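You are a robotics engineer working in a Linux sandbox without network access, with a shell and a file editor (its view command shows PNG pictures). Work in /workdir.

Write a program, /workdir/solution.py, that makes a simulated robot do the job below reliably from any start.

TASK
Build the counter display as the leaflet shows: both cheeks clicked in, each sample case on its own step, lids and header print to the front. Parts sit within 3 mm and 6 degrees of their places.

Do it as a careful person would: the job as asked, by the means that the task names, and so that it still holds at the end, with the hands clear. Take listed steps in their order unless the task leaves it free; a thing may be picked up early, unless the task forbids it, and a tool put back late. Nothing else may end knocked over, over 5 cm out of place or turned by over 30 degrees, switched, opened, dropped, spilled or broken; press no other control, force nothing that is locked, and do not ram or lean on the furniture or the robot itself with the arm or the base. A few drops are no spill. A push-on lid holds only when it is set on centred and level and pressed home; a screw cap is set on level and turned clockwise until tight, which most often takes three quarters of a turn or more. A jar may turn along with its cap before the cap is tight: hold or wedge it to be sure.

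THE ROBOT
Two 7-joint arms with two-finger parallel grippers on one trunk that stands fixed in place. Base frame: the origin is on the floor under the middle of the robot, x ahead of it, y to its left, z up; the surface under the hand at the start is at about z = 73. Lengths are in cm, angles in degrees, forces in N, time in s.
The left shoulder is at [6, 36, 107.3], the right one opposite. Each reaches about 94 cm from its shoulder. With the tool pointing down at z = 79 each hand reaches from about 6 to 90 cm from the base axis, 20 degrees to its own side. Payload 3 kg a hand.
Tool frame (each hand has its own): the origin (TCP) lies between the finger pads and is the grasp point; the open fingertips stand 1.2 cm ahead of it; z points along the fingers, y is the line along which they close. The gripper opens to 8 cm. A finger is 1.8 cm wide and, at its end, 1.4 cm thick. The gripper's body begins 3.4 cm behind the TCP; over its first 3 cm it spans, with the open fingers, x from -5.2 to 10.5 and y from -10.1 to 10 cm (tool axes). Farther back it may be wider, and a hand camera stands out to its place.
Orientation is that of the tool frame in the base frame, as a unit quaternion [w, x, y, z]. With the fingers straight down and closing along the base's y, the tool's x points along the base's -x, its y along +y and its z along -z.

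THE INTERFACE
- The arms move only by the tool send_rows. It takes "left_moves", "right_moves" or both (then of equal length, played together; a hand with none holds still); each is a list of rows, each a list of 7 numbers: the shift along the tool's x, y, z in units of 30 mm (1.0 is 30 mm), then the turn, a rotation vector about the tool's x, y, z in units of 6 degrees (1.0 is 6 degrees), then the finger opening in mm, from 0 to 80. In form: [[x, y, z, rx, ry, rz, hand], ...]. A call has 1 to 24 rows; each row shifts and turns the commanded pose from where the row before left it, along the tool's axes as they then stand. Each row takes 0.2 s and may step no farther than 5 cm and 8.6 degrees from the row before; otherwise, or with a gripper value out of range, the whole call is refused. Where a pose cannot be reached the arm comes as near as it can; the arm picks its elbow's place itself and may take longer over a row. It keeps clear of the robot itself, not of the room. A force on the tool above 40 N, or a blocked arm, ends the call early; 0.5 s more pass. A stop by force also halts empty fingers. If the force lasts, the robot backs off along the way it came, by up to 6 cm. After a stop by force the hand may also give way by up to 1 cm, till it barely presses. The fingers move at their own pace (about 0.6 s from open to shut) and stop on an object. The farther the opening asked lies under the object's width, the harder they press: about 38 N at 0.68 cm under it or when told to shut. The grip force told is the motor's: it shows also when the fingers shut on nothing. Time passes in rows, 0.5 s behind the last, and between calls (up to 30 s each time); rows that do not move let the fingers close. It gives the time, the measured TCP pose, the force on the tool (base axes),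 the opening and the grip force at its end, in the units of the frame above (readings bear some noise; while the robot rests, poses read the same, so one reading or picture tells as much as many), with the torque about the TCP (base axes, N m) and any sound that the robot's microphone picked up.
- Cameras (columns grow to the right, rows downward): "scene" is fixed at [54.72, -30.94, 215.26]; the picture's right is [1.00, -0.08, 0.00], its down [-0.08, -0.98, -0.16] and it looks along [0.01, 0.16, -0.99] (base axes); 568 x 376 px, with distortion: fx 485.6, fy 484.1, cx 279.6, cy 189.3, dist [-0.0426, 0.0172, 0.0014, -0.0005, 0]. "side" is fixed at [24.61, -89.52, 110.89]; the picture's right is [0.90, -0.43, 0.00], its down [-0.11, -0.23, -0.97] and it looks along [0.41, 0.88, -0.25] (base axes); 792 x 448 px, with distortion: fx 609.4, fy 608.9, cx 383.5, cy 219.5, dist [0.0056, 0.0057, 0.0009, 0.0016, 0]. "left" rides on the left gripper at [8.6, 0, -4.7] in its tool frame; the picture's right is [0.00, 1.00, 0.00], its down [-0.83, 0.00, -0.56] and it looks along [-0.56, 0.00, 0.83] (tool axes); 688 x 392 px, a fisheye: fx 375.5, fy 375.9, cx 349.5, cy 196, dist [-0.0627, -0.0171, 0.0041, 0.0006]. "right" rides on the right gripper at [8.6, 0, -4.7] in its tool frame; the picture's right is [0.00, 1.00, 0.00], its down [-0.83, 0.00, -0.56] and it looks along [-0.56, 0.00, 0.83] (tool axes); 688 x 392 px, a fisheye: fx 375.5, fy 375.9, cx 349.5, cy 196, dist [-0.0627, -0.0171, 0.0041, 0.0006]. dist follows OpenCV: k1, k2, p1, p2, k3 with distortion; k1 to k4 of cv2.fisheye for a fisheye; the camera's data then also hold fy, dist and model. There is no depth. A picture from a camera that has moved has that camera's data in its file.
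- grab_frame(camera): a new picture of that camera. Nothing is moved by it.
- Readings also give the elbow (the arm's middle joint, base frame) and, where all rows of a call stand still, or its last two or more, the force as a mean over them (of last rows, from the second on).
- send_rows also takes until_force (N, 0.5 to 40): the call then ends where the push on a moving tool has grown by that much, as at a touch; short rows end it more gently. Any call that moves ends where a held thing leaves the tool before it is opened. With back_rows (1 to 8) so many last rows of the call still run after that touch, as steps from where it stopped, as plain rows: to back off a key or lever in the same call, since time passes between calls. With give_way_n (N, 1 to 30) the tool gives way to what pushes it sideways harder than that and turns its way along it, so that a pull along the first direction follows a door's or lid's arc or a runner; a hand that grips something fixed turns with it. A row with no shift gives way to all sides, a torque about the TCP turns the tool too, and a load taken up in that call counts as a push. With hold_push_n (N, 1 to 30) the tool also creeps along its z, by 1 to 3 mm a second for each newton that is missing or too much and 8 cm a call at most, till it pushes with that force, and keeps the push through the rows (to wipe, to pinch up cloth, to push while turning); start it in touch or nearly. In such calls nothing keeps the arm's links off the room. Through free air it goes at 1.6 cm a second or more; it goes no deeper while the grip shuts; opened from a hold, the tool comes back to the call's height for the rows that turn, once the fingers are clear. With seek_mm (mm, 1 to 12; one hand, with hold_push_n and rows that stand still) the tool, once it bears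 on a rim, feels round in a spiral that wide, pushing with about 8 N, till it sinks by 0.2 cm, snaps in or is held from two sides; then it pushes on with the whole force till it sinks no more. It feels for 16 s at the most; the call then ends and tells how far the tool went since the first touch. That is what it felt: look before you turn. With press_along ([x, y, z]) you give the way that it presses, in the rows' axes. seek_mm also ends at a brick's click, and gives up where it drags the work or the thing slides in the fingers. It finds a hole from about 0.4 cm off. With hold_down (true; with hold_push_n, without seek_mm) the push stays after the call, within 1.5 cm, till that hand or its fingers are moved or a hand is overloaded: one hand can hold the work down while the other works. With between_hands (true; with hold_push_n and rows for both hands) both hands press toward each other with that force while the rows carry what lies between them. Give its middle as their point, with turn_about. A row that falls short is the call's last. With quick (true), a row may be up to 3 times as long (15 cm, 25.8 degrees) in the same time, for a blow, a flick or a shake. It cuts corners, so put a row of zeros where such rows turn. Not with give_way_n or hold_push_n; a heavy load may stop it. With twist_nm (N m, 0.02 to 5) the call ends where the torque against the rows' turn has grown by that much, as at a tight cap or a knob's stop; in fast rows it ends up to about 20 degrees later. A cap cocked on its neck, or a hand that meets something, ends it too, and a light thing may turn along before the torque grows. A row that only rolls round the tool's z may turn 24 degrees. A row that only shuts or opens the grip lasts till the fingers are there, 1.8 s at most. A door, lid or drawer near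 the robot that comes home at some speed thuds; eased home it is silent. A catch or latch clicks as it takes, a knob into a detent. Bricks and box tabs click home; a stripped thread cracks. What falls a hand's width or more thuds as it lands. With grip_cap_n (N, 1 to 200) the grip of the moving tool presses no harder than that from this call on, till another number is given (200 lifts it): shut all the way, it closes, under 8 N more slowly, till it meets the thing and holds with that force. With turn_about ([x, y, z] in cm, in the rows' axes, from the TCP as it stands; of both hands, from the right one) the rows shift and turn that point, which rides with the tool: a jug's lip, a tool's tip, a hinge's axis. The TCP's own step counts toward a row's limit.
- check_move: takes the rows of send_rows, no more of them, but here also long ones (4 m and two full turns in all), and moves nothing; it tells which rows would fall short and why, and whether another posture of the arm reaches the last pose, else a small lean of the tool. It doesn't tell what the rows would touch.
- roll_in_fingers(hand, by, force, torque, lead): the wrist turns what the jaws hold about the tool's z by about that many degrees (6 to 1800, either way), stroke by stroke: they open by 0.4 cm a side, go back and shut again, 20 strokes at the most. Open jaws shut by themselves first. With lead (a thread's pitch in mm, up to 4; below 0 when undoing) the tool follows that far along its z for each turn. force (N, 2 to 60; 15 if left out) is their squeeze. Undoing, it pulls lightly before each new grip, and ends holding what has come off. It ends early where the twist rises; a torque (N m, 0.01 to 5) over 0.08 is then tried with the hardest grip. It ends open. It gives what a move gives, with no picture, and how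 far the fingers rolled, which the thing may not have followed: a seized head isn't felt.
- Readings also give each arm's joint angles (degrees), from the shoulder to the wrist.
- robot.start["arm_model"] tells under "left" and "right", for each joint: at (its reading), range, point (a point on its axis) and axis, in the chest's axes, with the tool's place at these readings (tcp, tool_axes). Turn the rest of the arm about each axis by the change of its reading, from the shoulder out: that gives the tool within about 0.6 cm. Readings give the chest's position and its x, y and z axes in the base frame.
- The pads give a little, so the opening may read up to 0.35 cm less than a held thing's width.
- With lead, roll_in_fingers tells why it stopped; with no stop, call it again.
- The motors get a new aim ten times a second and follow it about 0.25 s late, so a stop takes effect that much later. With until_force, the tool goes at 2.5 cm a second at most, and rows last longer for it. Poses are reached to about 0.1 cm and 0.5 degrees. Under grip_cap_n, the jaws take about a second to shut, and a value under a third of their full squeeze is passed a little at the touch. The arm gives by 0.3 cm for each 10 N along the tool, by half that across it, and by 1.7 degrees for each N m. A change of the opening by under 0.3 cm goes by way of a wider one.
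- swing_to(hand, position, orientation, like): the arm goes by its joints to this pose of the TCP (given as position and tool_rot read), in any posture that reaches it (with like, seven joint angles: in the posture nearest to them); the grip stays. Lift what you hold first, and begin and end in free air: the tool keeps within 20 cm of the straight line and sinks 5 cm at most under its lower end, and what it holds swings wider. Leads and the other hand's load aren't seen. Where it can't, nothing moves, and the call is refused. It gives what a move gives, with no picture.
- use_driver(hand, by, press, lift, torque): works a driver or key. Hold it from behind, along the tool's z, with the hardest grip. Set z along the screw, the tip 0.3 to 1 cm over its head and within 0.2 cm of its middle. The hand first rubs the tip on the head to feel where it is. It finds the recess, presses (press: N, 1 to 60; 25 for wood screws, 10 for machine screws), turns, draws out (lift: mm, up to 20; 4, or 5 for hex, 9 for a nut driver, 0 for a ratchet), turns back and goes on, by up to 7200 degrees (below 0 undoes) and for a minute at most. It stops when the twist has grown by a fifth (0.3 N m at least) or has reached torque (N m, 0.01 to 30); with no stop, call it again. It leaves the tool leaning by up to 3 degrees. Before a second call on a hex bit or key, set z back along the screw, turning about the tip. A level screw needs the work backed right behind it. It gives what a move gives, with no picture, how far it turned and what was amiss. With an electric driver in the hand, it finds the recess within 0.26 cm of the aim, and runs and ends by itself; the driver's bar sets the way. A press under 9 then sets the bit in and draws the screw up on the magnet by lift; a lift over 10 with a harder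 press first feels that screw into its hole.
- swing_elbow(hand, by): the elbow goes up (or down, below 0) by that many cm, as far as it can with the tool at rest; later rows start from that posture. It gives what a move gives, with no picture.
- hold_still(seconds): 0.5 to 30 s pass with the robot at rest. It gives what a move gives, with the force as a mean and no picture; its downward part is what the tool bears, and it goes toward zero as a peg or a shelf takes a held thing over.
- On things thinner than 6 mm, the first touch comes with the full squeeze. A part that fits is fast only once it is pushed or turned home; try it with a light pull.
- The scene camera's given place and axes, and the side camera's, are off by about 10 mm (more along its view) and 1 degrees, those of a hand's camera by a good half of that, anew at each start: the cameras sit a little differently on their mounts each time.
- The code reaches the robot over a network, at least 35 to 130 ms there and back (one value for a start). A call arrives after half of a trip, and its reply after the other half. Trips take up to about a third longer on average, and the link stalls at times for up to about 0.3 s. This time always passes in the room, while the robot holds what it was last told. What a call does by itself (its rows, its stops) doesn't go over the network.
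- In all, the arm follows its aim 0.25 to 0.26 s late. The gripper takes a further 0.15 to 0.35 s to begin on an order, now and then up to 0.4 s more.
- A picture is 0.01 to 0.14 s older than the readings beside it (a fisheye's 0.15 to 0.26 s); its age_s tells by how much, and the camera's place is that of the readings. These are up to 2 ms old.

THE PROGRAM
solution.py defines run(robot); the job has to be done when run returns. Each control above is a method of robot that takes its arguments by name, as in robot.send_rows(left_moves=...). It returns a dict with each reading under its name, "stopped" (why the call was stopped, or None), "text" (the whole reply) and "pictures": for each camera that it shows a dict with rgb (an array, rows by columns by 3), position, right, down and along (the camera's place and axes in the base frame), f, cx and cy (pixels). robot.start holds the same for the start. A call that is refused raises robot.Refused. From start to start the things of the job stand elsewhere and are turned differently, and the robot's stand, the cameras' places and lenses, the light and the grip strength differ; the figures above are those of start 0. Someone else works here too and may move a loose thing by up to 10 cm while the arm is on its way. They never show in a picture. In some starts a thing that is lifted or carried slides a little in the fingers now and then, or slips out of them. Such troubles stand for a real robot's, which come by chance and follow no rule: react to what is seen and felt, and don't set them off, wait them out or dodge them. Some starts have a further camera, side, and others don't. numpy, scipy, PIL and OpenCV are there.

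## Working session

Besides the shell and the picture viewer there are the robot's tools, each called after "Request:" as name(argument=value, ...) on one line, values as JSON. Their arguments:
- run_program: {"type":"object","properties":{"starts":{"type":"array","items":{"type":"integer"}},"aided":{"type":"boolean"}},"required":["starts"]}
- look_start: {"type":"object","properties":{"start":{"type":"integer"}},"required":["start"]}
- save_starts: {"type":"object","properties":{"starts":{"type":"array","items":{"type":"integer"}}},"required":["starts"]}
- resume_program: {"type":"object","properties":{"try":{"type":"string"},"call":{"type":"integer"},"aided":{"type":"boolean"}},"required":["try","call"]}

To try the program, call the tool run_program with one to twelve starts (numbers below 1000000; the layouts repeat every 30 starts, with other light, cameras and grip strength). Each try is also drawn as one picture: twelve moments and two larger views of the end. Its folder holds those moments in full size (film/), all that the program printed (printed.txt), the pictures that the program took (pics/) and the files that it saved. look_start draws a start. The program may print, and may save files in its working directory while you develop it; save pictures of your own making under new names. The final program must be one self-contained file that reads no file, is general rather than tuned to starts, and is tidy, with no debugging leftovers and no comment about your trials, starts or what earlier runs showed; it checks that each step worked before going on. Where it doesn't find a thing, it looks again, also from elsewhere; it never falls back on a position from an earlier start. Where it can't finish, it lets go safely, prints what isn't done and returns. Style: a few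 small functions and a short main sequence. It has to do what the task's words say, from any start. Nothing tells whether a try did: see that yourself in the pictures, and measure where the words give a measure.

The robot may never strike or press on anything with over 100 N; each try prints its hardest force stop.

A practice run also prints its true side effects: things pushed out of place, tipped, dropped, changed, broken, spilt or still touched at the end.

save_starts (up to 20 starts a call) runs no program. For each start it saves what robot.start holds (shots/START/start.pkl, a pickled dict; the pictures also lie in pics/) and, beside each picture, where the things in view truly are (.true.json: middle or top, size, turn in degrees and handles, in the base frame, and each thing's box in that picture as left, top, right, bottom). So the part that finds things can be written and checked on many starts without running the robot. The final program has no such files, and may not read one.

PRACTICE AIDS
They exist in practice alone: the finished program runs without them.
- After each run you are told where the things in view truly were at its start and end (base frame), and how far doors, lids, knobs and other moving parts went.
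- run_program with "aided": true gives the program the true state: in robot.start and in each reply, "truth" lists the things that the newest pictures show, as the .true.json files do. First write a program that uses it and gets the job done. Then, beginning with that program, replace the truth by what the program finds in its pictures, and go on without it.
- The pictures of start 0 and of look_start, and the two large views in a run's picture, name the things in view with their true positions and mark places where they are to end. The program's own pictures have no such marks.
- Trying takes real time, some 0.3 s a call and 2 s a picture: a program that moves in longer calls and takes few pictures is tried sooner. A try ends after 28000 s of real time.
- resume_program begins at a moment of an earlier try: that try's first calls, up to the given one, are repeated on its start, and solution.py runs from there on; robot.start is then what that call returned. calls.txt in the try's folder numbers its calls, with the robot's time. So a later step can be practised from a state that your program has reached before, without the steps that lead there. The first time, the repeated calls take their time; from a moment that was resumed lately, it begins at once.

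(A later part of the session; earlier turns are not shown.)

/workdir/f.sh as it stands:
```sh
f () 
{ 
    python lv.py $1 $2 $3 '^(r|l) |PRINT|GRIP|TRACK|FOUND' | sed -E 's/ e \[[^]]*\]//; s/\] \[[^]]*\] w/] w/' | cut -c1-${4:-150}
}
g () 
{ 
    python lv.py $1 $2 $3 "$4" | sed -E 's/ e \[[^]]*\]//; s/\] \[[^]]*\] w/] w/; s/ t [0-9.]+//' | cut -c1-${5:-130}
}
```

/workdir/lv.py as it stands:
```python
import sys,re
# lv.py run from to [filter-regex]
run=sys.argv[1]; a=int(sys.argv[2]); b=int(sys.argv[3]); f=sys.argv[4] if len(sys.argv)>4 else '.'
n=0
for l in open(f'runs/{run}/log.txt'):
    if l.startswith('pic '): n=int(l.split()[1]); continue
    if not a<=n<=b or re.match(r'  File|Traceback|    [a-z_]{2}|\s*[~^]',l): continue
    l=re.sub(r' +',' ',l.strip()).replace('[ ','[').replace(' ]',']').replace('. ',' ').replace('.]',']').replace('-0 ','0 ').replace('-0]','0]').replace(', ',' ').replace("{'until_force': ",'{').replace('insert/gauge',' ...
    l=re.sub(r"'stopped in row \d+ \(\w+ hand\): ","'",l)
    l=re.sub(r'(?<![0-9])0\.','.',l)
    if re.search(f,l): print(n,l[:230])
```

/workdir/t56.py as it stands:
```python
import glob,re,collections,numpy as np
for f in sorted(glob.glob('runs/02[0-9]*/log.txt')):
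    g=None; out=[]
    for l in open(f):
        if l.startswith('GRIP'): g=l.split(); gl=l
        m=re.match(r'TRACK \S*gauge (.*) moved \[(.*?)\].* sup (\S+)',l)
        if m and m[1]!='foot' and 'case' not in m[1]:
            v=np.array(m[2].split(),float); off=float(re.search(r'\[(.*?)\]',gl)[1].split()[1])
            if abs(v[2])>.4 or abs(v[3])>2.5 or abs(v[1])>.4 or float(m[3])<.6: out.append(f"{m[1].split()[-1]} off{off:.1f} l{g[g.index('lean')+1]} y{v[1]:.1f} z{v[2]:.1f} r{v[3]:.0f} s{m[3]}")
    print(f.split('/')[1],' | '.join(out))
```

Request:
run_program(starts=[104,119], aided=true)

```text
start 104: the program ran to its end; ended at 863 s after 594 calls; force stops 0; side effects: none; picture: runs/024_start104/film.png
truly, at the start (base frame, cm): display lip middle [38.3, 18.0, 76.1], turned -90.0 degrees; display lip middle [42.9, 18.0, 76.1], turned -90.0 degrees; display lip middle [47.5, 18.0, 76.1], turned -90.0 degrees; display lip middle [52.1, 18.0, 76.1], turned -90.0 degrees; display lip middle [56.7, 18.0, 76.1], turned -90.0 degrees; black sample case middle [50.5, -37.5, 78.2], turned -88.0 degrees; red sample case middle [62.7, -37.8, 78.2], turned -92.0 degrees; yellow sample case middle [44.4, -37.2, 78.2], turned -88.0 degrees; green sample case middle [56.6, -37.4, 78.2], turned -92.0 degrees; blue sample case middle [38.3, -37.9, 78.2], turned -88.0 degrees; header card middle [62.1, 18.0, 81.8], turned -90.0 degrees; left cheek middle [51.8, 4.8, 82.0], turned -90.0 degrees; right cheek middle [51.8, -23.8, 82.0], turned -90.0 degrees; stepped display foot middle [52.8, -9.5, 79.1], turned -90.0 degrees; display kit board middle [50.8, -9.5, 74.8], turned -90.0 degrees
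truly, at the end (base frame, cm): display lip middle [58.5, -9.1, 85.9], turned -90.0 degrees; display lip middle [54.5, -9.1, 83.9], turned -90.0 degrees; display lip middle [50.5, -9.2, 81.9], turned -90.0 degrees; display lip middle [46.5, -9.1, 79.9], turned -90.0 degrees; display lip middle [42.5, -9.0, 77.9], turned -90.0 degrees; black sample case middle [44.5, -9.0, 80.0], turned -90.0 degrees; red sample case middle [48.5, -9.2, 82.0], turned -90.0 degrees; yellow sample case middle [52.6, -9.0, 84.0], turned -90.0 degrees; green sample case middle [56.5, -9.2, 86.0], turned -91.0 degrees; blue sample case middle [60.6, -9.3, 88.0], turned -90.0 degrees; header card middle [62.5, -9.1, 91.6], turned -90.0 degrees; left cheek middle [52.6, -2.3, 82.6], turned -90.0 degrees; right cheek middle [52.5, -15.9, 82.6], turned -91.0 degrees; reject base with a missing corner middle [22.0, 61.0, 86.1], turned 98.0 degrees; open cardboard box middle [53.2, 80.7, 93.0], turned 0.0 degrees
t 860.0 pics 97 cpu 119 | pic 97

start 119: the program ran to its end; ended at 830 s after 518 calls; force stops 0; side effects: none; picture: runs/024_start119/film.png
truly, at the start (base frame, cm): display lip middle [53.3, 28.0, 76.1], turned -90.0 degrees; display lip middle [57.9, 28.0, 76.1], turned -90.0 degrees; display lip middle [62.5, 28.0, 76.1], turned -90.0 degrees; display lip middle [67.1, 28.0, 76.1], turned -90.0 degrees; display lip middle [71.7, 28.0, 76.1], turned -90.0 degrees; black sample case middle [65.5, -27.5, 78.2], turned -88.0 degrees; red sample case middle [77.7, -27.8, 78.2], turned -92.0 degrees; yellow sample case middle [59.4, -27.2, 78.2], turned -88.0 degrees; green sample case middle [72.5, -31.0, 78.2], turned 92.0 degrees; blue sample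 case middle [53.9, -29.1, 78.2], turned -89.0 degrees; header card middle [77.1, 28.0, 81.8], turned -90.0 degrees; left cheek middle [66.8, 14.8, 82.0], turned -90.0 degrees; right cheek middle [66.8, -13.8, 82.0], turned -90.0 degrees; stepped display foot middle [67.8, 0.5, 79.1], turned -90.0 degrees; display kit board middle [65.8, 0.5, 74.8], turned -90.0 degrees
truly, at the end (base frame, cm): display lip middle [73.6, 0.6, 85.9], turned -90.0 degrees; display lip middle [69.6, 0.7, 83.9], turned -90.0 degrees; display lip middle [65.6, 0.7, 81.9], turned -90.0 degrees; display lip middle [61.6, 0.6, 79.9], turned -90.0 degrees; display lip middle [57.6, 0.7, 77.9], turned -90.0 degrees; black sample case middle [59.7, 0.6, 80.0], turned -90.0 degrees; red sample case middle [63.7, 0.5, 82.0], turned -90.0 degrees; yellow sample case middle [67.6, 0.5, 84.0], turned -91.0 degrees; green sample case middle [71.6, 0.5, 86.0], turned -90.0 degrees; blue sample case middle [75.6, 0.7, 88.0], turned -91.0 degrees; header card middle [77.6, 0.6, 91.6], turned -90.0 degrees; left cheek middle [67.7, 7.5, 82.6], turned -90.0 degrees; right cheek middle [67.6, -6.1, 82.6], turned -90.0 degrees
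t 826.9 pics 91 cpu 121 | pic 91
```

```bash
cd /workdir; python vd.py '024*'; python t56.py | tail -2; grep -hE 'TRACK inspect .* case|GRIP white|TRACK make_room|PRINT' runs/024_start104/log.txt runs/024_start119/log.txt | sed -E 's/ +/ /g; s/TRACK //' | cut -c1-120
```

```text
024_start104 foot [52.6, -9.1] -90 lips 5 dz 0.0 | bla -0.10,0.07  red -0.10,-0.11  yel -0.00,0.11  gre -0.10,-0.07  blu 0.00,-0.15
024_start119 foot [67.7, 0.7] -90 lips 5 dz 0.0 | bla 0.00,-0.08  red 0.00,-0.17  yel -0.10,-0.16  gre -0.10,-0.16  blu -0.10,0.05
024_start104 
024_start119 
make_room/pick header moved [-0.12 -0. 0. 0. 0.6 -0.19] err [ 0.05 -0. 0. -0.07 1. ] sup 0.87
GRIP white lip left [0. 2.5 2.8] tips 1.60 lean 0 cpu 0.1
make_room/pick white lip moved [ 0.03 -0. -0. 0. -0.01 0.03] err [ 0. -0.03 0.01 0.07 0. ] sup 0.82
GRIP white lip left [0. 2.5 2.8] tips 1.60 lean 0 cpu 0.1
make_room/pick white lip moved [ 0.03 -0. -0. -0. 0.05 -0.09] err [ 0.01 -0.05 0.01 0.05 0. ] sup 0.83
GRIP white lip left [0. 0. 2.8] tips 1.60 lean 0 cpu 0.1
GRIP white lip left [0. 0. 2.8] tips 1.60 lean 0 cpu 0.1
GRIP white lip left [0. 0. 2.8] tips 1.60 lean 0 cpu 0.0
GRIP white lip left [0. 0. 2.8] tips 1.60 lean 0 cpu 0.1
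GRIP white lip left [0. 0. 2.8] tips 1.60 lean 0 cpu 0.0
inspect black case moved [-0.03 -0.01 -0. -0. 0. 0.35] err [ 0.02 0.02 -0. -0.11 0. ] sup 0.70
inspect red case moved [-0.02 -0.06 -0. -0. -0. 0.14] err [ 0.02 0.03 -0. -0.12 0. ] sup 0.82
inspect yellow case moved [ 0.08 0.23 0. -0. -0. -0.51] err [0.05 0. 0. 0.12 0. ] sup 0.86
inspect yellow case moved [ 0.01 0.1 -0. 0. 0. -0.06] err [-0.07 -0.03 -0. -0.29 0. ] sup 0.85
inspect green case moved [-0.05 0.02 -0. -0. -0. -0.19] err [-0.02 0.03 -0. 0.36 0. ] sup 0.74
inspect blue case moved [ 0. 0.23 -0. -0. 0. -0.2 ] err [ 0.04 0.02 -0. 0.41 0. ] sup 0.85
inspect blue case moved [ 0.01 -0.1 -0. 0. 0. 0.05] err [-0.07 0.02 -0. -0.31 0. ] sup 0.87
PRINT t 860.0 pics 97 cpu 119
make_room/pick header moved [-0.02 -0. 0. 0. -0.05 0.02] err [ 0.06 -0.01 0. -0.08 1. ] sup 0.92
GRIP white lip left [0. 2.5 2.8] tips 1.60 lean 0 cpu 0.1
make_room/pick white lip moved [-0.01 0. -0. -0. 0.03 -0.02] err [-0.01 0.02 0.01 -0.09 0. ] sup 0.84
GRIP white lip left [0. 2.5 2.8] tips 1.60 lean 0 cpu 0.1
make_room/pick white lip moved [-0.02 -0. -0. -0. 0.02 -0.04] err [-0.02 -0.02 0.01 -0.02 0. ] sup 0.81
GRIP white lip left [0. 0. 2.8] tips 1.60 lean 0 cpu 0.1
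GRIP white lip left [0. 0. 2.8] tips 1.60 lean 0 cpu 0.1
GRIP white lip left [0. 0. 2.8] tips 1.60 lean 0 cpu 0.1
GRIP white lip left [0. 0. 2.8] tips 1.60 lean 0 cpu 0.1
GRIP white lip left [0. 0. 2.8] tips 1.60 lean 0 cpu 0.0
inspect black case moved [ 0.01 -0.25 -0. 0. 0. -0.51] err [-0.05 0.05 -0. 0.11 0. ] sup 0.73
inspect black case moved [ 0. -0.07 -0. 0. 0. -0.29] err [-0.07 0.03 0. -0.65 0. ] sup 0.75
inspect red case moved [ 0.02 -0.17 -0. -0. 0. 0.47] err [-0.04 0.03 -0. 0.17 0. ] sup 0.84
inspect yellow case moved [-0.04 -0.15 0. -0. 0. -0.44] err [-0.02 0.04 0. 0.27 0. ] sup 0.85
inspect green case moved [-0. -0.1 -0. -0. 0. -0.03] err [ 0.02 0.06 -0. -0.31 0. ] sup 0.81
inspect blue case moved [ 0.02 0.06 -0. -0. 0. -1.06] err [ 0.01 -0.04 -0. -0.46 0. ] sup 0.81
PRINT t 826.9 pics 91 cpu 121
```

Request:
run_program(starts=[110,113,97,116,117,108,100,101,103,105,114,115], aided=true)

```text
start 110: the program ran to its end; ended at 770 s after 522 calls; force stops 0; side effects: none; picture: runs/025_start110/film.png
truly, at the start (base frame, cm): display lip middle [58.3, 18.0, 76.1], turned -90.0 degrees; display lip middle [62.9, 18.0, 76.1], turned -90.0 degrees; display lip middle [67.5, 18.0, 76.1], turned -90.0 degrees; display lip middle [72.1, 18.0, 76.1], turned -90.0 degrees; display lip middle [76.7, 18.0, 76.1], turned -90.0 degrees; black sample case middle [70.5, -37.5, 78.2], turned -88.0 degrees; red sample case middle [82.7, -37.8, 78.2], turned -92.0 degrees; yellow sample case middle [64.4, -37.2, 78.2], turned -88.0 degrees; green sample case middle [76.6, -37.4, 78.2], turned -92.0 degrees; blue sample case middle [58.3, -37.9, 78.2], turned -88.0 degrees; header card middle [82.1, 18.0, 81.8], turned -90.0 degrees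; left cheek middle [71.8, 4.8, 82.0], turned -90.0 degrees; right cheek middle [71.8, -23.8, 82.0], turned -90.0 degrees; stepped display foot middle [72.8, -9.5, 79.1], turned -90.0 degrees; display kit board middle [70.8, -9.5, 74.8], turned -90.0 degrees
truly, at the end (base frame, cm): display lip middle [78.8, -9.2, 85.9], turned -90.0 degrees; display lip middle [74.9, -9.2, 83.9], turned -90.0 degrees; display lip middle [70.9, -9.2, 81.9], turned -90.0 degrees; display lip middle [66.8, -9.2, 79.9], turned -90.0 degrees; display lip middle [62.8, -9.1, 77.9], turned -90.0 degrees; black sample case middle [64.8, -9.2, 80.0], turned -90.0 degrees; red sample case middle [68.7, -9.2, 82.0], turned -89.0 degrees; yellow sample case middle [72.9, -9.3, 84.0], turned -91.0 degrees; green sample case middle [76.8, -9.5, 86.0], turned -90.0 degrees; blue sample case middle [80.8, -9.3, 88.0], turned -90.0 degrees; header card middle [82.8, -9.2, 91.6], turned -90.0 degrees; left cheek middle [72.9, -2.4, 82.6], turned -90.0 degrees; right cheek middle [72.9, -16.0, 82.6], turned -90.0 degrees; reject base with a missing corner middle [42.0, 61.0, 86.1], turned 98.0 degrees; ribbed case lid middle [27.0, 64.0, 86.4], turned -7.0 degrees; card case middle [27.0, 64.0, 86.1], turned -7.0 degrees
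t 767.8 pics 89 cpu 103 | pic 89

start 113: the program ran to its end; ended at 791 s after 517 calls; force stops 0; side effects: none; picture: runs/025_start113/film.png
truly, at the start (base frame, cm): display lip middle [58.3, 18.0, 76.1], turned -90.0 degrees; display lip middle [62.9, 18.0, 76.1], turned -90.0 degrees; display lip middle [67.5, 18.0, 76.1], turned -90.0 degrees; display lip middle [72.1, 18.0, 76.1], turned -90.0 degrees; display lip middle [76.7, 18.0, 76.1], turned -90.0 degrees; black sample case middle [70.2, -35.8, 78.2], turned 86.0 degrees; red sample case middle [82.7, -37.8, 78.2], turned -92.0 degrees; yellow sample case middle [63.8, -35.4, 78.2], turned 87.0 degrees; green sample case middle [76.6, -37.4, 78.2], turned -92.0 degrees; blue sample case middle [58.3, -37.9, 78.2], turned -88.0 degrees; header card middle [82.1, 18.0, 81.8], turned -90.0 degrees; left cheek middle [71.8, 4.8, 82.0], turned -90.0 degrees; right cheek middle [71.8, -23.8, 82.0], turned -90.0 degrees; reject base with a missing corner middle [42.0, 61.0, 86.1], turned 98.0 degrees; ribbed case lid middle [27.0, 64.0, 86.4], turned -7.0 degrees; card case middle [27.0, 64.0, 86.1], turned -7.0 degrees
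truly, at the end (base frame, cm): display lip middle [78.6, -9.4, 85.9], turned -90.0 degrees; display lip middle [74.6, -9.3, 83.9], turned -90.0 degrees; display lip middle [70.6, -9.4, 81.9], turned -90.0 degrees; display lip middle [66.7, -9.3, 79.9], turned -90.0 degrees; display lip middle [62.6, -9.3, 77.9], turned -90.0 degrees; black sample case middle [64.7, -9.3, 80.0], turned -91.0 degrees; red sample case middle [68.6, -9.5, 82.0], turned -91.0 degrees; yellow sample case middle [72.8, -9.3, 84.0], turned -91.0 degrees; green sample case middle [76.7, -9.5, 86.0], turned -90.0 degrees; blue sample case middle [80.6, -9.4, 88.0], turned -91.0 degrees; header card middle [82.7, -9.4, 91.6], turned -90.0 degrees; left cheek middle [72.7, -2.6, 82.6], turned -90.0 degrees; right cheek middle [72.6, -16.2, 82.6], turned -90.0 degrees; reject base with a missing corner middle [42.0, 61.0, 86.1], turned 98.0 degrees
t 788.4 pics 89 cpu 105 | pic 89

start 97: the program ran to its end; ended at 900 s after 596 calls; force stops 0; side effects: none; picture: runs/025_start97/film.png
truly, at the start (base frame, cm): display lip middle [58.3, 18.0, 76.1], turned -90.0 degrees; display lip middle [62.9, 18.0, 76.1], turned -90.0 degrees; display lip middle [67.5, 18.0, 76.1], turned -90.0 degrees; display lip middle [72.1, 18.0, 76.1], turned -90.0 degrees; display lip middle [76.7, 18.0, 76.1], turned -90.0 degrees; black sample case middle [70.5, -37.5, 78.2], turned -88.0 degrees; red sample case middle [82.7, -37.8, 78.2], turned -92.0 degrees; yellow sample case middle [65.3, -38.8, 78.2], turned 95.0 degrees; green sample case middle [76.6, -37.4, 78.2], turned -92.0 degrees; blue sample case middle [57.7, -36.3, 78.2], turned -76.0 degrees; header card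 middle [82.1, 18.0, 81.8], turned -90.0 degrees; left cheek middle [71.8, 4.8, 82.0], turned -90.0 degrees; right cheek middle [71.8, -23.8, 82.0], turned -90.0 degrees; stepped display foot middle [72.8, -9.5, 79.1], turned -90.0 degrees; display kit board middle [70.8, -9.5, 74.8], turned -90.0 degrees
truly, at the end (base frame, cm): display lip middle [78.7, -9.4, 85.9], turned -90.0 degrees; display lip middle [74.7, -9.3, 83.9], turned -90.0 degrees; display lip middle [70.7, -9.3, 81.9], turned -90.0 degrees; display lip middle [66.7, -9.3, 79.9], turned -90.0 degrees; display lip middle [62.7, -9.3, 77.9], turned -90.0 degrees; black sample case middle [64.7, -9.4, 80.0], turned -90.0 degrees; red sample case middle [68.8, -9.2, 82.0], turned -90.0 degrees; yellow sample case middle [72.9, -9.4, 84.0], turned -90.0 degrees; green sample case middle [76.7, -9.4, 86.0], turned -90.0 degrees; blue sample case middle [80.7, -9.3, 88.0], turned -90.0 degrees; header card middle [82.7, -9.3, 91.6], turned -90.0 degrees; left cheek middle [72.8, -2.6, 82.6], turned -90.0 degrees; right cheek middle [72.7, -16.2, 82.6], turned -90.0 degrees; reject base with a missing corner middle [42.0, 61.0, 86.1], turned 98.0 degrees; ribbed case lid middle [27.0, 64.0, 86.4], turned -7.0 degrees; card case middle [27.0, 64.0, 86.1], turned -7.0 degrees
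t 897.3 pics 101 cpu 120 | pic 101

start 116: the program ran to its end; ended at 988 s after 625 calls; force stops 0; side effects: none; picture: runs/025_start116/film.png
truly, at the start (base frame, cm): display lip middle [53.3, 18.0, 76.1], turned -90.0 degrees; display lip middle [57.9, 18.0, 76.1], turned -90.0 degrees; display lip middle [62.5, 18.0, 76.1], turned -90.0 degrees; display lip middle [67.1, 18.0, 76.1], turned -90.0 degrees; display lip middle [71.7, 18.0, 76.1], turned -90.0 degrees; black sample case middle [65.5, -37.5, 78.2], turned -88.0 degrees; red sample case middle [77.7, -37.8, 78.2], turned -92.0 degrees; yellow sample case middle [59.4, -37.2, 78.2], turned -88.0 degrees; green sample case middle [70.0, -40.9, 78.2], turned -94.0 degrees; blue sample case middle [53.3, -37.9, 78.2], turned -88.0 degrees; header card middle [77.1, 18.0, 81.8], turned -90.0 degrees; left cheek middle [66.8, 4.8, 82.0], turned -90.0 degrees; right cheek middle [66.8, -23.8, 82.0], turned -90.0 degrees; stepped display foot middle [67.8, -9.5, 79.1], turned -90.0 degrees; display kit board middle [65.8, -9.5, 74.8], turned -90.0 degrees
truly, at the end (base frame, cm): display lip middle [73.7, -9.3, 85.9], turned -90.0 degrees; display lip middle [69.7, -9.3, 83.9], turned -90.0 degrees; display lip middle [65.6, -9.3, 81.9], turned -90.0 degrees; display lip middle [61.7, -9.3, 79.9], turned -90.0 degrees; display lip middle [57.6, -9.2, 77.9], turned -90.0 degrees; black sample case middle [59.8, -9.3, 80.0], turned -90.0 degrees; red sample case middle [63.7, -9.3, 82.0], turned -91.0 degrees; yellow sample case middle [67.7, -9.3, 84.0], turned -90.0 degrees; green sample case middle [71.7, -9.5, 86.0], turned -90.0 degrees; blue sample case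 middle [75.7, -9.3, 88.0], turned -90.0 degrees; header card middle [77.7, -9.3, 91.6], turned -90.0 degrees; left cheek middle [67.7, -2.6, 82.6], turned -90.0 degrees; right cheek middle [67.7, -16.2, 82.6], turned -90.0 degrees; reject base with a missing corner middle [37.0, 61.0, 86.1], turned 98.0 degrees; ribbed case lid middle [22.0, 64.0, 86.4], turned -7.0 degrees; card case middle [22.0, 64.0, 86.1], turned -7.0 degrees
the fingers met something at the white lip | pic 30
the fingers met something at the white lip | pic 38
t 984.9 pics 111 cpu 131 | pic 111

start 117: the program ran to its end; ended at 879 s after 543 calls; force stops 0; side effects: none; picture: runs/025_start117/film.png
truly, at the start (base frame, cm): display lip middle [53.3, 18.0, 76.1], turned -90.0 degrees; display lip middle [57.9, 18.0, 76.1], turned -90.0 degrees; display lip middle [62.5, 18.0, 76.1], turned -90.0 degrees; display lip middle [67.1, 18.0, 76.1], turned -90.0 degrees; display lip middle [71.7, 18.0, 76.1], turned -90.0 degrees; black sample case middle [65.5, -37.5, 78.2], turned -88.0 degrees; red sample case middle [77.7, -37.8, 78.2], turned -92.0 degrees; yellow sample case middle [59.4, -37.2, 78.2], turned -88.0 degrees; green sample case middle [71.6, -37.4, 78.2], turned -92.0 degrees; blue sample case middle [53.3, -37.9, 78.2], turned -88.0 degrees; header card middle [77.1, 18.0, 81.8], turned -90.0 degrees; left cheek middle [66.8, 4.8, 82.0], turned -90.0 degrees; right cheek middle [66.8, -23.8, 82.0], turned -90.0 degrees; stepped display foot middle [67.8, -9.5, 79.1], turned -90.0 degrees; display kit board middle [65.8, -9.5, 74.8], turned -90.0 degrees; leaflet middle [98.0, -6.8, 86.3], turned -94.0 degrees
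truly, at the end (base frame, cm): display lip middle [73.8, -9.3, 85.9], turned -90.0 degrees; display lip middle [69.8, -9.3, 83.9], turned -90.0 degrees; display lip middle [65.8, -9.3, 81.9], turned -90.0 degrees; display lip middle [61.8, -9.2, 79.9], turned -90.0 degrees; display lip middle [57.8, -9.3, 77.9], turned -90.0 degrees; black sample case middle [59.8, -9.4, 80.0], turned -89.0 degrees; red sample case middle [63.8, -9.4, 82.0], turned -90.0 degrees; yellow sample case middle [67.8, -9.3, 84.0], turned -90.0 degrees; green sample case middle [71.8, -9.5, 86.0], turned -90.0 degrees; blue sample case middle [75.7, -9.4, 88.0], turned -91.0 degrees; header card middle [77.8, -9.3, 91.6], turned -90.0 degrees; left cheek middle [67.8, -2.5, 82.6], turned -90.0 degrees; right cheek middle [67.8, -16.1, 82.6], turned -90.0 degrees; reject base with a missing corner middle [37.0, 61.0, 86.1], turned 98.0 degrees; ribbed case lid middle [22.0, 64.0, 86.4], turned -7.0 degrees; card case middle [22.0, 64.0, 86.1], turned -7.0 degrees
the white lip slipped out of the left hand | pic 37
t 876.8 pics 97 cpu 136 | pic 97

start 108: the program ran to its end; ended at 815 s after 542 calls; force stops 0; side effects: none; picture: runs/025_start108/film.png
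truly, at the start (base frame, cm): display lip middle [43.3, 28.0, 76.1], turned -90.0 degrees; display lip middle [47.9, 28.0, 76.1], turned -90.0 degrees; display lip middle [52.5, 28.0, 76.1], turned -90.0 degrees; display lip middle [57.1, 28.0, 76.1], turned -90.0 degrees; display lip middle [61.7, 28.0, 76.1], turned -90.0 degrees; black sample case middle [55.5, -27.5, 78.2], turned -88.0 degrees; red sample case middle [68.8, -30.7, 78.2], turned -81.0 degrees; yellow sample case middle [49.4, -27.2, 78.2], turned -88.0 degrees; green sample case middle [60.1, -29.5, 78.2], turned 85.0 degrees; blue sample case middle [43.3, -27.9, 78.2], turned -88.0 degrees; header card middle [67.1, 28.0, 81.8], turned -90.0 degrees; left cheek middle [56.8, 14.8, 82.0], turned -90.0 degrees; right cheek middle [56.8, -13.8, 82.0], turned -90.0 degrees; stepped display foot middle [57.8, 0.5, 79.1], turned -90.0 degrees; display kit board middle [55.8, 0.5, 74.8], turned -90.0 degrees
truly, at the end (base frame, cm): display lip middle [63.4, 0.5, 85.9], turned -89.0 degrees; display lip middle [59.4, 0.6, 83.9], turned -89.0 degrees; display lip middle [55.4, 0.5, 81.9], turned -89.0 degrees; display lip middle [51.4, 0.5, 79.9], turned -89.0 degrees; display lip middle [47.4, 0.4, 77.9], turned -89.0 degrees; black sample case middle [49.4, 0.5, 80.0], turned -89.0 degrees; red sample case middle [53.3, 0.7, 82.0], turned -90.0 degrees; yellow sample case middle [57.3, 0.5, 84.0], turned -89.0 degrees; green sample case middle [61.5, 0.7, 86.0], turned -89.0 degrees; blue sample case middle [65.4, 0.7, 88.0], turned -89.0 degrees; header card middle [67.4, 0.7, 91.6], turned -89.0 degrees; left cheek middle [57.3, 7.3, 82.6], turned -89.0 degrees; right cheek middle [57.5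, -6.3, 82.6], turned -89.0 degrees; reject base with a missing corner middle [27.0, 71.0, 86.1], turned 98.0 degrees
t 811.2 pics 91 cpu 106 | pic 91

start 100: the program ran to its end; ended at 725 s after 468 calls; force stops 0; side effects: sample blue on the floor; sample yellow is still touched; picture: runs/025_start100/film.png
truly, at the start (base frame, cm): display lip middle [48.3, 23.0, 76.1], turned -90.0 degrees; display lip middle [52.9, 23.0, 76.1], turned -90.0 degrees; display lip middle [57.5, 23.0, 76.1], turned -90.0 degrees; display lip middle [62.1, 23.0, 76.1], turned -90.0 degrees; display lip middle [66.7, 23.0, 76.1], turned -90.0 degrees; black sample case middle [60.5, -32.5, 78.2], turned -88.0 degrees; red sample case middle [72.7, -32.8, 78.2], turned -92.0 degrees; yellow sample case middle [54.4, -32.2, 78.2], turned -88.0 degrees; green sample case middle [66.6, -32.4, 78.2], turned -92.0 degrees; blue sample case middle [48.3, -32.9, 78.2], turned -88.0 degrees; header card middle [72.1, 23.0, 81.8], turned -90.0 degrees; left cheek middle [61.8, 9.8, 82.0], turned -90.0 degrees; right cheek middle [61.8, -18.8, 82.0], turned -90.0 degrees; stepped display foot middle [62.8, -4.5, 79.1], turned -90.0 degrees; display kit board middle [60.8, -4.5, 74.8], turned -90.0 degrees
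truly, at the end (base frame, cm): display lip middle [68.4, -4.2, 85.9], turned -90.0 degrees; display lip middle [64.4, -4.3, 83.9], turned -90.0 degrees; display lip middle [60.5, -4.2, 81.9], turned -90.0 degrees; display lip middle [56.5, -4.2, 79.9], turned -90.0 degrees; display lip middle [52.5, -4.2, 77.9], turned -90.0 degrees; black sample case middle [54.5, -4.4, 80.0], turned -90.0 degrees; red sample case middle [58.4, -4.3, 82.0], turned -88.0 degrees; yellow sample case middle [44.9, -42.2, 108.9], turned -180.0 degrees; green sample case middle [66.6, -32.4, 78.2], turned -92.0 degrees; blue sample case middle [51.8, -6.5, 1.2], turned -84.0 degrees; header card middle [72.3, 15.5, 81.8], turned -90.0 degrees; left cheek middle [62.5, 2.5, 82.6], turned -90.0 degrees; right cheek middle [62.5, -11.1, 82.6], turned -90.0 degrees
the yellow case slipped out of the right hand | pic 68
the left hand does not reach far enough | pic 79
the left hand does not reach far enough | pic 79
the left hand does not reach far enough | pic 79
the left hand does not reach far enough | pic 79
the left hand does not reach far enough | pic 79
Stopped: the yellow case could not be put in.  Not in place: yellow case, green case, blue case, header | pic 79
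t 722.0 pics 79 cpu 98 | pic 79

start 101: the program ran to its end; ended at 955 s after 556 calls; force stops 0; side effects: none; picture: runs/025_start101/film.png
truly, at the start (base frame, cm): display lip middle [48.3, 28.0, 76.1], turned -90.0 degrees; display lip middle [52.9, 28.0, 76.1], turned -90.0 degrees; display lip middle [57.5, 28.0, 76.1], turned -90.0 degrees; display lip middle [62.1, 28.0, 76.1], turned -90.0 degrees; display lip middle [66.7, 28.0, 76.1], turned -90.0 degrees; black sample case middle [60.5, -27.5, 78.2], turned -88.0 degrees; red sample case middle [72.7, -27.8, 78.2], turned -92.0 degrees; yellow sample case middle [54.4, -27.2, 78.2], turned -88.0 degrees; green sample case middle [66.6, -27.4, 78.2], turned -92.0 degrees; blue sample case middle [48.3, -27.9, 78.2], turned -88.0 degrees; header card middle [72.1, 28.0, 81.8], turned -90.0 degrees; left cheek middle [61.8, 14.8, 82.0], turned -90.0 degrees; right cheek middle [61.8, -13.8, 82.0], turned -90.0 degrees; stepped display foot middle [62.8, 0.5, 79.1], turned -90.0 degrees; display kit board middle [60.8, 0.5, 74.8], turned -90.0 degrees; leaflet middle [92.5, 5.0, 86.3], turned -83.0 degrees
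truly, at the end (base frame, cm): display lip middle [64.8, 0.8, 83.9], turned -91.0 degrees; display lip middle [60.9, 0.9, 81.9], turned -91.0 degrees; display lip middle [60.6, 18.7, 75.5], turned -89.0 degrees; display lip middle [56.8, 0.9, 79.9], turned -91.0 degrees; display lip middle [52.8, 0.9, 77.9], turned -91.0 degrees; black sample case middle [60.5, -27.5, 78.2], turned -88.0 degrees; red sample case middle [72.7, -27.8, 78.2], turned -92.0 degrees; yellow sample case middle [54.4, -27.2, 78.2], turned -88.0 degrees; green sample case middle [66.6, -27.4, 78.2], turned -92.0 degrees; blue sample case middle [48.3, -27.9, 78.2], turned -88.0 degrees; header card middle [72.6, 20.5, 81.8], turned -90.0 degrees; left cheek middle [63.0, 7.6, 82.6], turned -91.0 degrees; right cheek middle [62.8, -6.0, 82.6], turned -91.0 degrees; reject base with a missing corner middle [32.0, 71.0, 86.1], turned 98.0 degrees
the white lip slipped out of the left hand | pic 41
the right hand finds no place to look from | pic 51
the white lip slipped out of the left hand | pic 60
no hand can take the white lip to its place | pic 78
no hand can take the white lip to its place | pic 79
no hand can take the white lip to its place | pic 87
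no hand can take the white lip to its place | pic 88
no hand can take the white lip to its place | pic 96
Stopped: the white lip could not be put in.  Not in place: white lip, black case, red case, yellow case, green case, blue case, header | pic 96
t 953.6 pics 96 cpu 178 | pic 96

start 103: the program ran to its end; ended at 811 s after 520 calls; force stops 0; side effects: none; picture: runs/025_start103/film.png
truly, at the start (base frame, cm): display lip middle [43.3, 18.0, 76.1], turned -90.0 degrees; display lip middle [47.9, 18.0, 76.1], turned -90.0 degrees; display lip middle [52.5, 18.0, 76.1], turned -90.0 degrees; display lip middle [57.1, 18.0, 76.1], turned -90.0 degrees; display lip middle [61.7, 18.0, 76.1], turned -90.0 degrees; black sample case middle [55.5, -37.5, 78.2], turned -88.0 degrees; red sample case middle [67.7, -37.9, 78.2], turned -92.0 degrees; yellow sample case middle [49.4, -37.2, 78.2], turned -88.0 degrees; green sample case middle [61.6, -37.4, 78.2], turned -92.0 degrees; blue sample case middle [44.7, -36.4, 78.2], turned -97.0 degrees; header card middle [67.1, 18.0, 81.8], turned -90.0 degrees; left cheek middle [56.8, 4.8, 82.0], turned -90.0 degrees; right cheek middle [56.8, -23.8, 82.0], turned -90.0 degrees; stepped display foot middle [57.8, -9.5, 79.1], turned -90.0 degrees; leaflet middle [85.2, -4.4, 86.3], turned -90.0 degrees; display kit board middle [55.8, -9.5, 74.8], turned -90.0 degrees
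truly, at the end (base frame, cm): display lip middle [63.4, -9.2, 85.9], turned -90.0 degrees; display lip middle [59.4, -9.2, 83.9], turned -90.0 degrees; display lip middle [55.5, -9.2, 81.9], turned -90.0 degrees; display lip middle [51.4, -9.2, 79.9], turned -90.0 degrees; display lip middle [47.4, -9.3, 77.9], turned -90.0 degrees; black sample case middle [49.5, -9.3, 80.0], turned -90.0 degrees; red sample case middle [53.4, -9.3, 82.0], turned -90.0 degrees; yellow sample case middle [57.4, -9.3, 84.0], turned -90.0 degrees; green sample case middle [61.3, -9.2, 86.0], turned -90.0 degrees; blue sample case middle [65.4, -9.3, 88.0], turned -89.0 degrees; header card middle [67.4, -9.2, 91.6], turned -90.0 degrees; left cheek middle [57.5, -2.4, 82.6], turned -90.0 degrees; right cheek middle [57.5, -16.0, 82.6], turned -90.0 degrees; reject base with a missing corner middle [27.0, 61.0, 86.1], turned 98.0 degrees; open cardboard box middle [58.2, 80.7, 93.0], turned 0.0 degrees
t 807.6 pics 91 cpu 107 | pic 91

start 105: the program ran to its end; ended at 877 s after 563 calls; force stops 0; side effects: none; picture: runs/025_start105/film.png
truly, at the start (base frame, cm): display lip middle [38.3, 23.0, 76.1], turned -90.0 degrees; display lip middle [42.9, 23.0, 76.1], turned -90.0 degrees; display lip middle [47.5, 23.0, 76.1], turned -90.0 degrees; display lip middle [52.1, 23.0, 76.1], turned -90.0 degrees; display lip middle [56.7, 23.0, 76.1], turned -90.0 degrees; black sample case middle [50.5, -32.5, 78.2], turned -88.0 degrees; red sample case middle [62.7, -32.8, 78.2], turned -92.0 degrees; yellow sample case middle [44.4, -32.2, 78.2], turned -88.0 degrees; green sample case middle [56.6, -32.4, 78.2], turned -92.0 degrees; blue sample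 case middle [38.3, -32.9, 78.2], turned -88.0 degrees; header card middle [62.1, 23.0, 81.8], turned -90.0 degrees; left cheek middle [51.8, 9.8, 82.0], turned -90.0 degrees; right cheek middle [51.8, -18.8, 82.0], turned -90.0 degrees; leaflet middle [81.3, 8.0, 86.3], turned -90.0 degrees; stepped display foot middle [52.8, -4.5, 79.1], turned -90.0 degrees; display kit board middle [50.8, -4.5, 74.8], turned -90.0 degrees
truly, at the end (base frame, cm): display lip middle [58.8, -4.1, 85.9], turned -90.0 degrees; display lip middle [54.8, -4.2, 83.9], turned -90.0 degrees; display lip middle [50.8, -4.2, 81.9], turned -90.0 degrees; display lip middle [46.7, -4.2, 79.9], turned -90.0 degrees; display lip middle [42.8, -4.3, 77.9], turned -90.0 degrees; black sample case middle [44.8, -4.3, 80.0], turned -90.0 degrees; red sample case middle [48.7, -4.2, 82.0], turned -90.0 degrees; yellow sample case middle [52.7, -4.1, 84.0], turned -91.0 degrees; green sample case middle [56.9, -4.1, 86.0], turned -90.0 degrees; blue sample case middle [60.8, -4.1, 88.0], turned -90.0 degrees; header card middle [62.8, -4.1, 91.6], turned -90.0 degrees; left cheek middle [52.8, 2.6, 82.6], turned -90.0 degrees; right cheek middle [52.8, -11.0, 82.6], turned -90.0 degrees; reject base with a missing corner middle [22.0, 66.0, 86.1], turned 98.0 degrees
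t 873.3 pics 93 cpu 109 | pic 93

start 114: the program ran to its end; ended at 796 s after 534 calls; force stops 0; side effects: none; picture: runs/025_start114/film.png
truly, at the start (base frame, cm): display lip middle [48.3, 23.0, 76.1], turned -90.0 degrees; display lip middle [52.9, 23.0, 76.1], turned -90.0 degrees; display lip middle [57.5, 23.0, 76.1], turned -90.0 degrees; display lip middle [62.1, 23.0, 76.1], turned -90.0 degrees; display lip middle [66.7, 23.0, 76.1], turned -90.0 degrees; black sample case middle [60.5, -32.5, 78.2], turned -88.0 degrees; red sample case middle [72.7, -32.8, 78.2], turned -92.0 degrees; yellow sample case middle [55.5, -31.7, 78.2], turned -87.0 degrees; green sample case middle [66.6, -32.4, 78.2], turned -92.0 degrees; blue sample case middle [48.3, -32.9, 78.2], turned -88.0 degrees; header card middle [72.1, 23.0, 81.8], turned -90.0 degrees; left cheek middle [61.8, 9.8, 82.0], turned -90.0 degrees; right cheek middle [61.8, -18.8, 82.0], turned -90.0 degrees; stepped display foot middle [62.8, -4.5, 79.1], turned -90.0 degrees; display kit board middle [60.8, -4.5, 74.8], turned -90.0 degrees
truly, at the end (base frame, cm): display lip middle [68.7, -4.3, 85.9], turned -90.0 degrees; display lip middle [64.8, -4.3, 83.9], turned -90.0 degrees; display lip middle [60.7, -4.3, 81.9], turned -90.0 degrees; display lip middle [56.7, -4.4, 79.9], turned -90.0 degrees; display lip middle [52.7, -4.4, 77.9], turned -90.0 degrees; black sample case middle [54.7, -4.4, 80.0], turned -90.0 degrees; red sample case middle [58.8, -4.2, 82.0], turned -90.0 degrees; yellow sample case middle [62.8, -4.3, 84.0], turned -90.0 degrees; green sample case middle [66.8, -4.5, 86.0], turned -89.0 degrees; blue sample case middle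 [70.7, -4.3, 88.0], turned -90.0 degrees; header card middle [72.7, -4.3, 91.6], turned -90.0 degrees; left cheek middle [62.8, 2.4, 82.6], turned -90.0 degrees; right cheek middle [62.8, -11.2, 82.6], turned -90.0 degrees; reject base with a missing corner middle [32.0, 66.0, 86.1], turned 98.0 degrees
t 792.7 pics 91 cpu 109 | pic 91

start 115: the program ran to its end; ended at 930 s after 605 calls; force stops 0; side effects: none; picture: runs/025_start115/film.png
truly, at the start (base frame, cm): display lip middle [48.3, 28.0, 76.1], turned -90.0 degrees; display lip middle [52.9, 28.0, 76.1], turned -90.0 degrees; display lip middle [57.5, 28.0, 76.1], turned -90.0 degrees; display lip middle [62.1, 28.0, 76.1], turned -90.0 degrees; display lip middle [66.7, 28.0, 76.1], turned -90.0 degrees; black sample case middle [60.5, -27.5, 78.2], turned -88.0 degrees; red sample case middle [72.7, -27.8, 78.2], turned -92.0 degrees; yellow sample case middle [54.4, -27.2, 78.2], turned -88.0 degrees; green sample case middle [66.6, -27.4, 78.2], turned -92.0 degrees; blue sample case middle [48.3, -27.9, 78.2], turned -88.0 degrees; header card middle [72.1, 28.0, 81.8], turned -90.0 degrees; left cheek middle [61.8, 14.8, 82.0], turned -90.0 degrees; right cheek middle [61.8, -13.8, 82.0], turned -90.0 degrees; stepped display foot middle [62.8, 0.5, 79.1], turned -90.0 degrees; display kit board middle [60.8, 0.5, 74.8], turned -90.0 degrees; leaflet middle [91.5, 9.0, 86.3], turned -87.0 degrees
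truly, at the end (base frame, cm): display lip middle [68.7, 0.6, 85.9], turned -90.0 degrees; display lip middle [64.7, 0.7, 83.9], turned -90.0 degrees; display lip middle [60.7, 0.7, 81.9], turned -90.0 degrees; display lip middle [56.7, 0.7, 79.9], turned -90.0 degrees; display lip middle [52.7, 0.7, 77.9], turned -90.0 degrees; black sample case middle [54.8, 0.6, 80.0], turned -90.0 degrees; red sample case middle [58.7, 0.8, 82.0], turned -90.0 degrees; yellow sample case middle [62.8, 0.6, 84.0], turned -90.0 degrees; green sample case middle [66.7, 0.7, 86.0], turned -90.0 degrees; blue sample case middle [70.7, 0.7, 88.0], turned -90.0 degrees; header card middle [72.7, 0.7, 91.6], turned -90.0 degrees; left cheek middle [62.8, 7.5, 82.6], turned -90.0 degrees; right cheek middle [62.7, -6.1, 82.6], turned -90.0 degrees; reject base with a missing corner middle [32.0, 71.0, 86.1], turned 98.0 degrees
no hand can take the white lip to its place | pic 31
the white lip is no longer where it was | pic 54
t 926.3 pics 106 cpu 130 | pic 106
```

```bash
cd /workdir; python vd.py '025*' | cut -c1-200; python ep.py '025_start10[01]' '025_start11[567]'; . ./f.sh; g 025_start100 68 68 '^(r|l) |PRINT' 150 | head -9; g 025_start100 75 79 '^(r|l) |PRINT|GRIP|TRACK|FOUND|WANT' 150 | tail -22
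```

```text
025_start97 foot [72.7, -9.4] -90 lips 5 dz 0.0 | bla 0.00,-0.10  red 0.10,0.12  yel 0.20,-0.06  gre 0.00,-0.03  blu -0.00,0.09
025_start100 foot [62.5, -4.3] -90 lips 5 dz 0.0 | bla 0.00,-0.19  red -0.10,-0.07  yel -17.48,-38.02 z24.9 YAW-90 TILT89!!  gre 0.19,-28.15 z-7.8!!  blu -18.69,-2.30 z-86.8 YAW6 TILT90!!  hea -0.26,1
025_start101 foot [62.9, 0.8] -91 lips 4 dz 0.0 | bla 5.85,-28.35 z-1.8!!  red 14.06,-28.54 z-3.8!!  yel -8.25,-28.11 z-5.8!!  gre -0.05,-28.20 z-7.8!!  blu -22.34,-28.86 z-9.8!!  hea -0.48,19.76 z-9.
025_start103 foot [57.5, -9.2] -90 lips 5 dz 0.0 | bla -0.00,-0.05  red -0.10,-0.07  yel -0.10,-0.09  gre -0.20,-0.01  blu -0.10,-0.13
025_start105 foot [52.8, -4.2] -90 lips 5 dz 0.0 | bla -0.00,-0.04  red -0.10,0.02  yel -0.10,0.09  gre 0.10,0.05  blu 0.00,0.01
025_start108 foot [57.4, 0.5] -89 lips 5 dz 0.0 | bla 0.00,0.05  red -0.10,0.22  yel -0.10,-0.01  gre 0.10,0.15  blu 0.00,0.12
025_start110 foot [72.9, -9.2] -90 lips 5 dz 0.0 | bla -0.10,-0.05  red -0.20,-0.03  yel 0.00,-0.11  gre -0.10,-0.29!!  blu -0.10,-0.07
025_start113 foot [72.7, -9.4] -90 lips 5 dz 0.0 | bla -0.00,0.02  red -0.10,-0.16  yel 0.10,0.06  gre 0.00,-0.12  blu -0.10,0.00
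025_start114 foot [62.8, -4.4] -90 lips 5 dz 0.0 | bla -0.10,-0.01  red 0.00,0.17  yel 0.00,0.04  gre -0.00,-0.19  blu -0.10,-0.01
025_start115 foot [62.7, 0.7] -90 lips 5 dz 0.0 | bla 0.10,-0.11  red -0.00,0.11  yel 0.10,-0.08  gre -0.00,0.04  blu -0.00,0.06
025_start116 foot [67.7, -9.4] -90 lips 5 dz 0.0 | bla 0.10,-0.04  red 0.00,-0.01  yel -0.00,0.01  gre 0.00,-0.17  blu -0.00,0.06
025_start117 foot [67.8, -9.3] -90 lips 5 dz 0.0 | bla 0.00,-0.13  red 0.00,-0.12  yel 0.00,-0.01  gre 0.00,-0.20  blu -0.10,-0.09
== 025_start100
68 yellow case slipped
   true (-9.3, -27.7, 1.2, -87.0, 90.0) (-11.0, -2.0, -73.0, -84.0, 90.0) | [(yellow case, 0.93)]
   seen [-9.2, -27.7, 1.3] 3 90
      76 fetch 
      78 hand_over 
      79 the left hand does not reach far enough x5
      79 Stopped: the yellow case could not be put in.  Not in place: yellow case, green case, blue case, header 
== 025_start101
41 white lip slipped
   true (-2.0, 20.9, 2.5, -90.0, 6.0) | [(white lip, 0.91)]
   seen [-2.0, 20.8, 2.6] 0 6
      51 the right hand finds no place to look from 
60 white lip slipped
   true (-2.3, 18.2, 1.3, -90.0, 90.0) | [(white lip, 0.97)]
   seen [-2.2, 18.1, 1.4] 0 87
      78 fetch 
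      78 no hand can take the white lip to its place x2
      87 fetch 
      87 no hand can take the white lip to its place x2
      96 fetch 
      96 no hand can take the white lip to its place 
      96 Stopped: the white lip could not be put in.  Not in place: white lip, black case, red case, yellow case, green 
== 025_start115
      31 no hand can take the white lip to its place 
      54 the white lip is no longer where it was 
== 025_start116
      30 the fingers met something at the white lip x2
== 025_start117
37 white lip slipped
   true | [(white lip, 0.83)]
68 r pick 1 [54.48 -32.09 84.85] F [-.4 -.6 -1.0] w 3.26
68 r pick 10 {4} [54.5 -32.3 79.85] F [.7 .0 -.3] w 3.26
68 r pick 4 [54.51 -32.31 79.85] F [.4 .5 .6] w 2.45
68 r insert 3 [54.41 -32.25 81.88] F [-.5 .5 -.9] w 2.45
68 r insert 4 [54.44 -32.37 96.99] F [-.1 .3 .4] w .0
68 PRINT the yellow case slipped out of the right hand
68 l look_again 4 [44.99 42.02 110.01] F [.2 .2 .4] w 3.25 ['heard: thud' 'the held thing left the tool']
68 l look_again 3 [44.81 41.96 114.99] F [.4 .2 -.2] w 3.25
68 r look_again 4 [54.45 -32.37 96.97] F [.1 .4 .6] w 3.33
79 r 11 [57.02 -45.19 87.33] F [.7 -.2 -.3] w 7.95
79 r 40 {5} [57.17 -45.4 76.51] F [-1.1 .1 .1] w 7.95 ['touch']
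79 r 4 [57.18 -45.39 76.51] F [.9 -.4 .2] w 8.0
79 r 3 [57.13 -45.45 81.87] F [-.1 -.7 -1.2] w 8.0
79 l look_again 4 [41.54 33.61 108.84] F [.5 1.1 .3] w 4.28
79 l look_again 3 [41.57 33.72 109.14] F [-1.1 .0 .2] w 4.28 ['left hand out of reach approached as far as the arm can: row 1 (row 1: joint 5 6 7 at i
79 l look_again 3 [41.6 33.76 109.43] F [.0 .6 .5] w 4.28 ['left hand out of reach approached as far as the arm can: row 1 (row 1: joint 5 6 7 at its 
79 PRINT the left hand does not reach far enough
79 l look_again 4 [41.61 33.75 109.42] F [.4 -.5 .9] w 4.28
79 l look_again 3 [41.6 33.75 109.62] F [-.1 .0 .5] w 4.28 ['left hand out of reach approached as far as the arm can: row 1 (row 1: joint 5 6 7 at its
79 l look_again 3 [41.64 33.86 109.89] F [.1 -.1 -.2] w 4.28 ['left hand out of reach approached as far as the arm can: row 1 (row 1: joint 5 6 7 at i
79 PRINT the left hand does not reach far enough
79 l look_again 4 [41.65 33.86 109.89] F [-.2 .5 -.3] w 4.28
79 l look_again 3 [41.67 33.87 110.14] F [.9 -.1 -.3] w 4.28 ['left hand out of reach approached as far as the arm can: row 1 (row 1: joint 5 6 at its
79 l look_again 3 [41.69 33.97 110.39] F [1.1 .1 -.5] w 4.28 ['left hand out of reach approached as far as the arm can: row 1 (row 1: joint 5 6 at its
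79 PRINT the left hand does not reach far enough
79 PRINT Stopped: the yellow case could not be put in Not in place: yellow case green case blue case header
79 l clear_hands 4 [41.71 33.97 110.39] F [.4 -.2 .6] w 4.28
79 l clear_hands 3 [41.8 34.04 110.68] F [.6 .4 -.1] w 4.28 ['left hand out of reach approached as far as the arm can: row 1 (row 1: joint 5 6 at its 
79 l clear_hands 3 [41.82 34.12 110.95] F [-.6 .5 -.4] w 4.28 ['left hand out of reach approached as far as the arm can: row 1 (row 1: joint 5 6 at it
79 r clear_hands 13 [44.98 -42.23 109.93] F [-.4 -.4 -.4] w 8.0
79 PRINT pics 79 cpu 98
```

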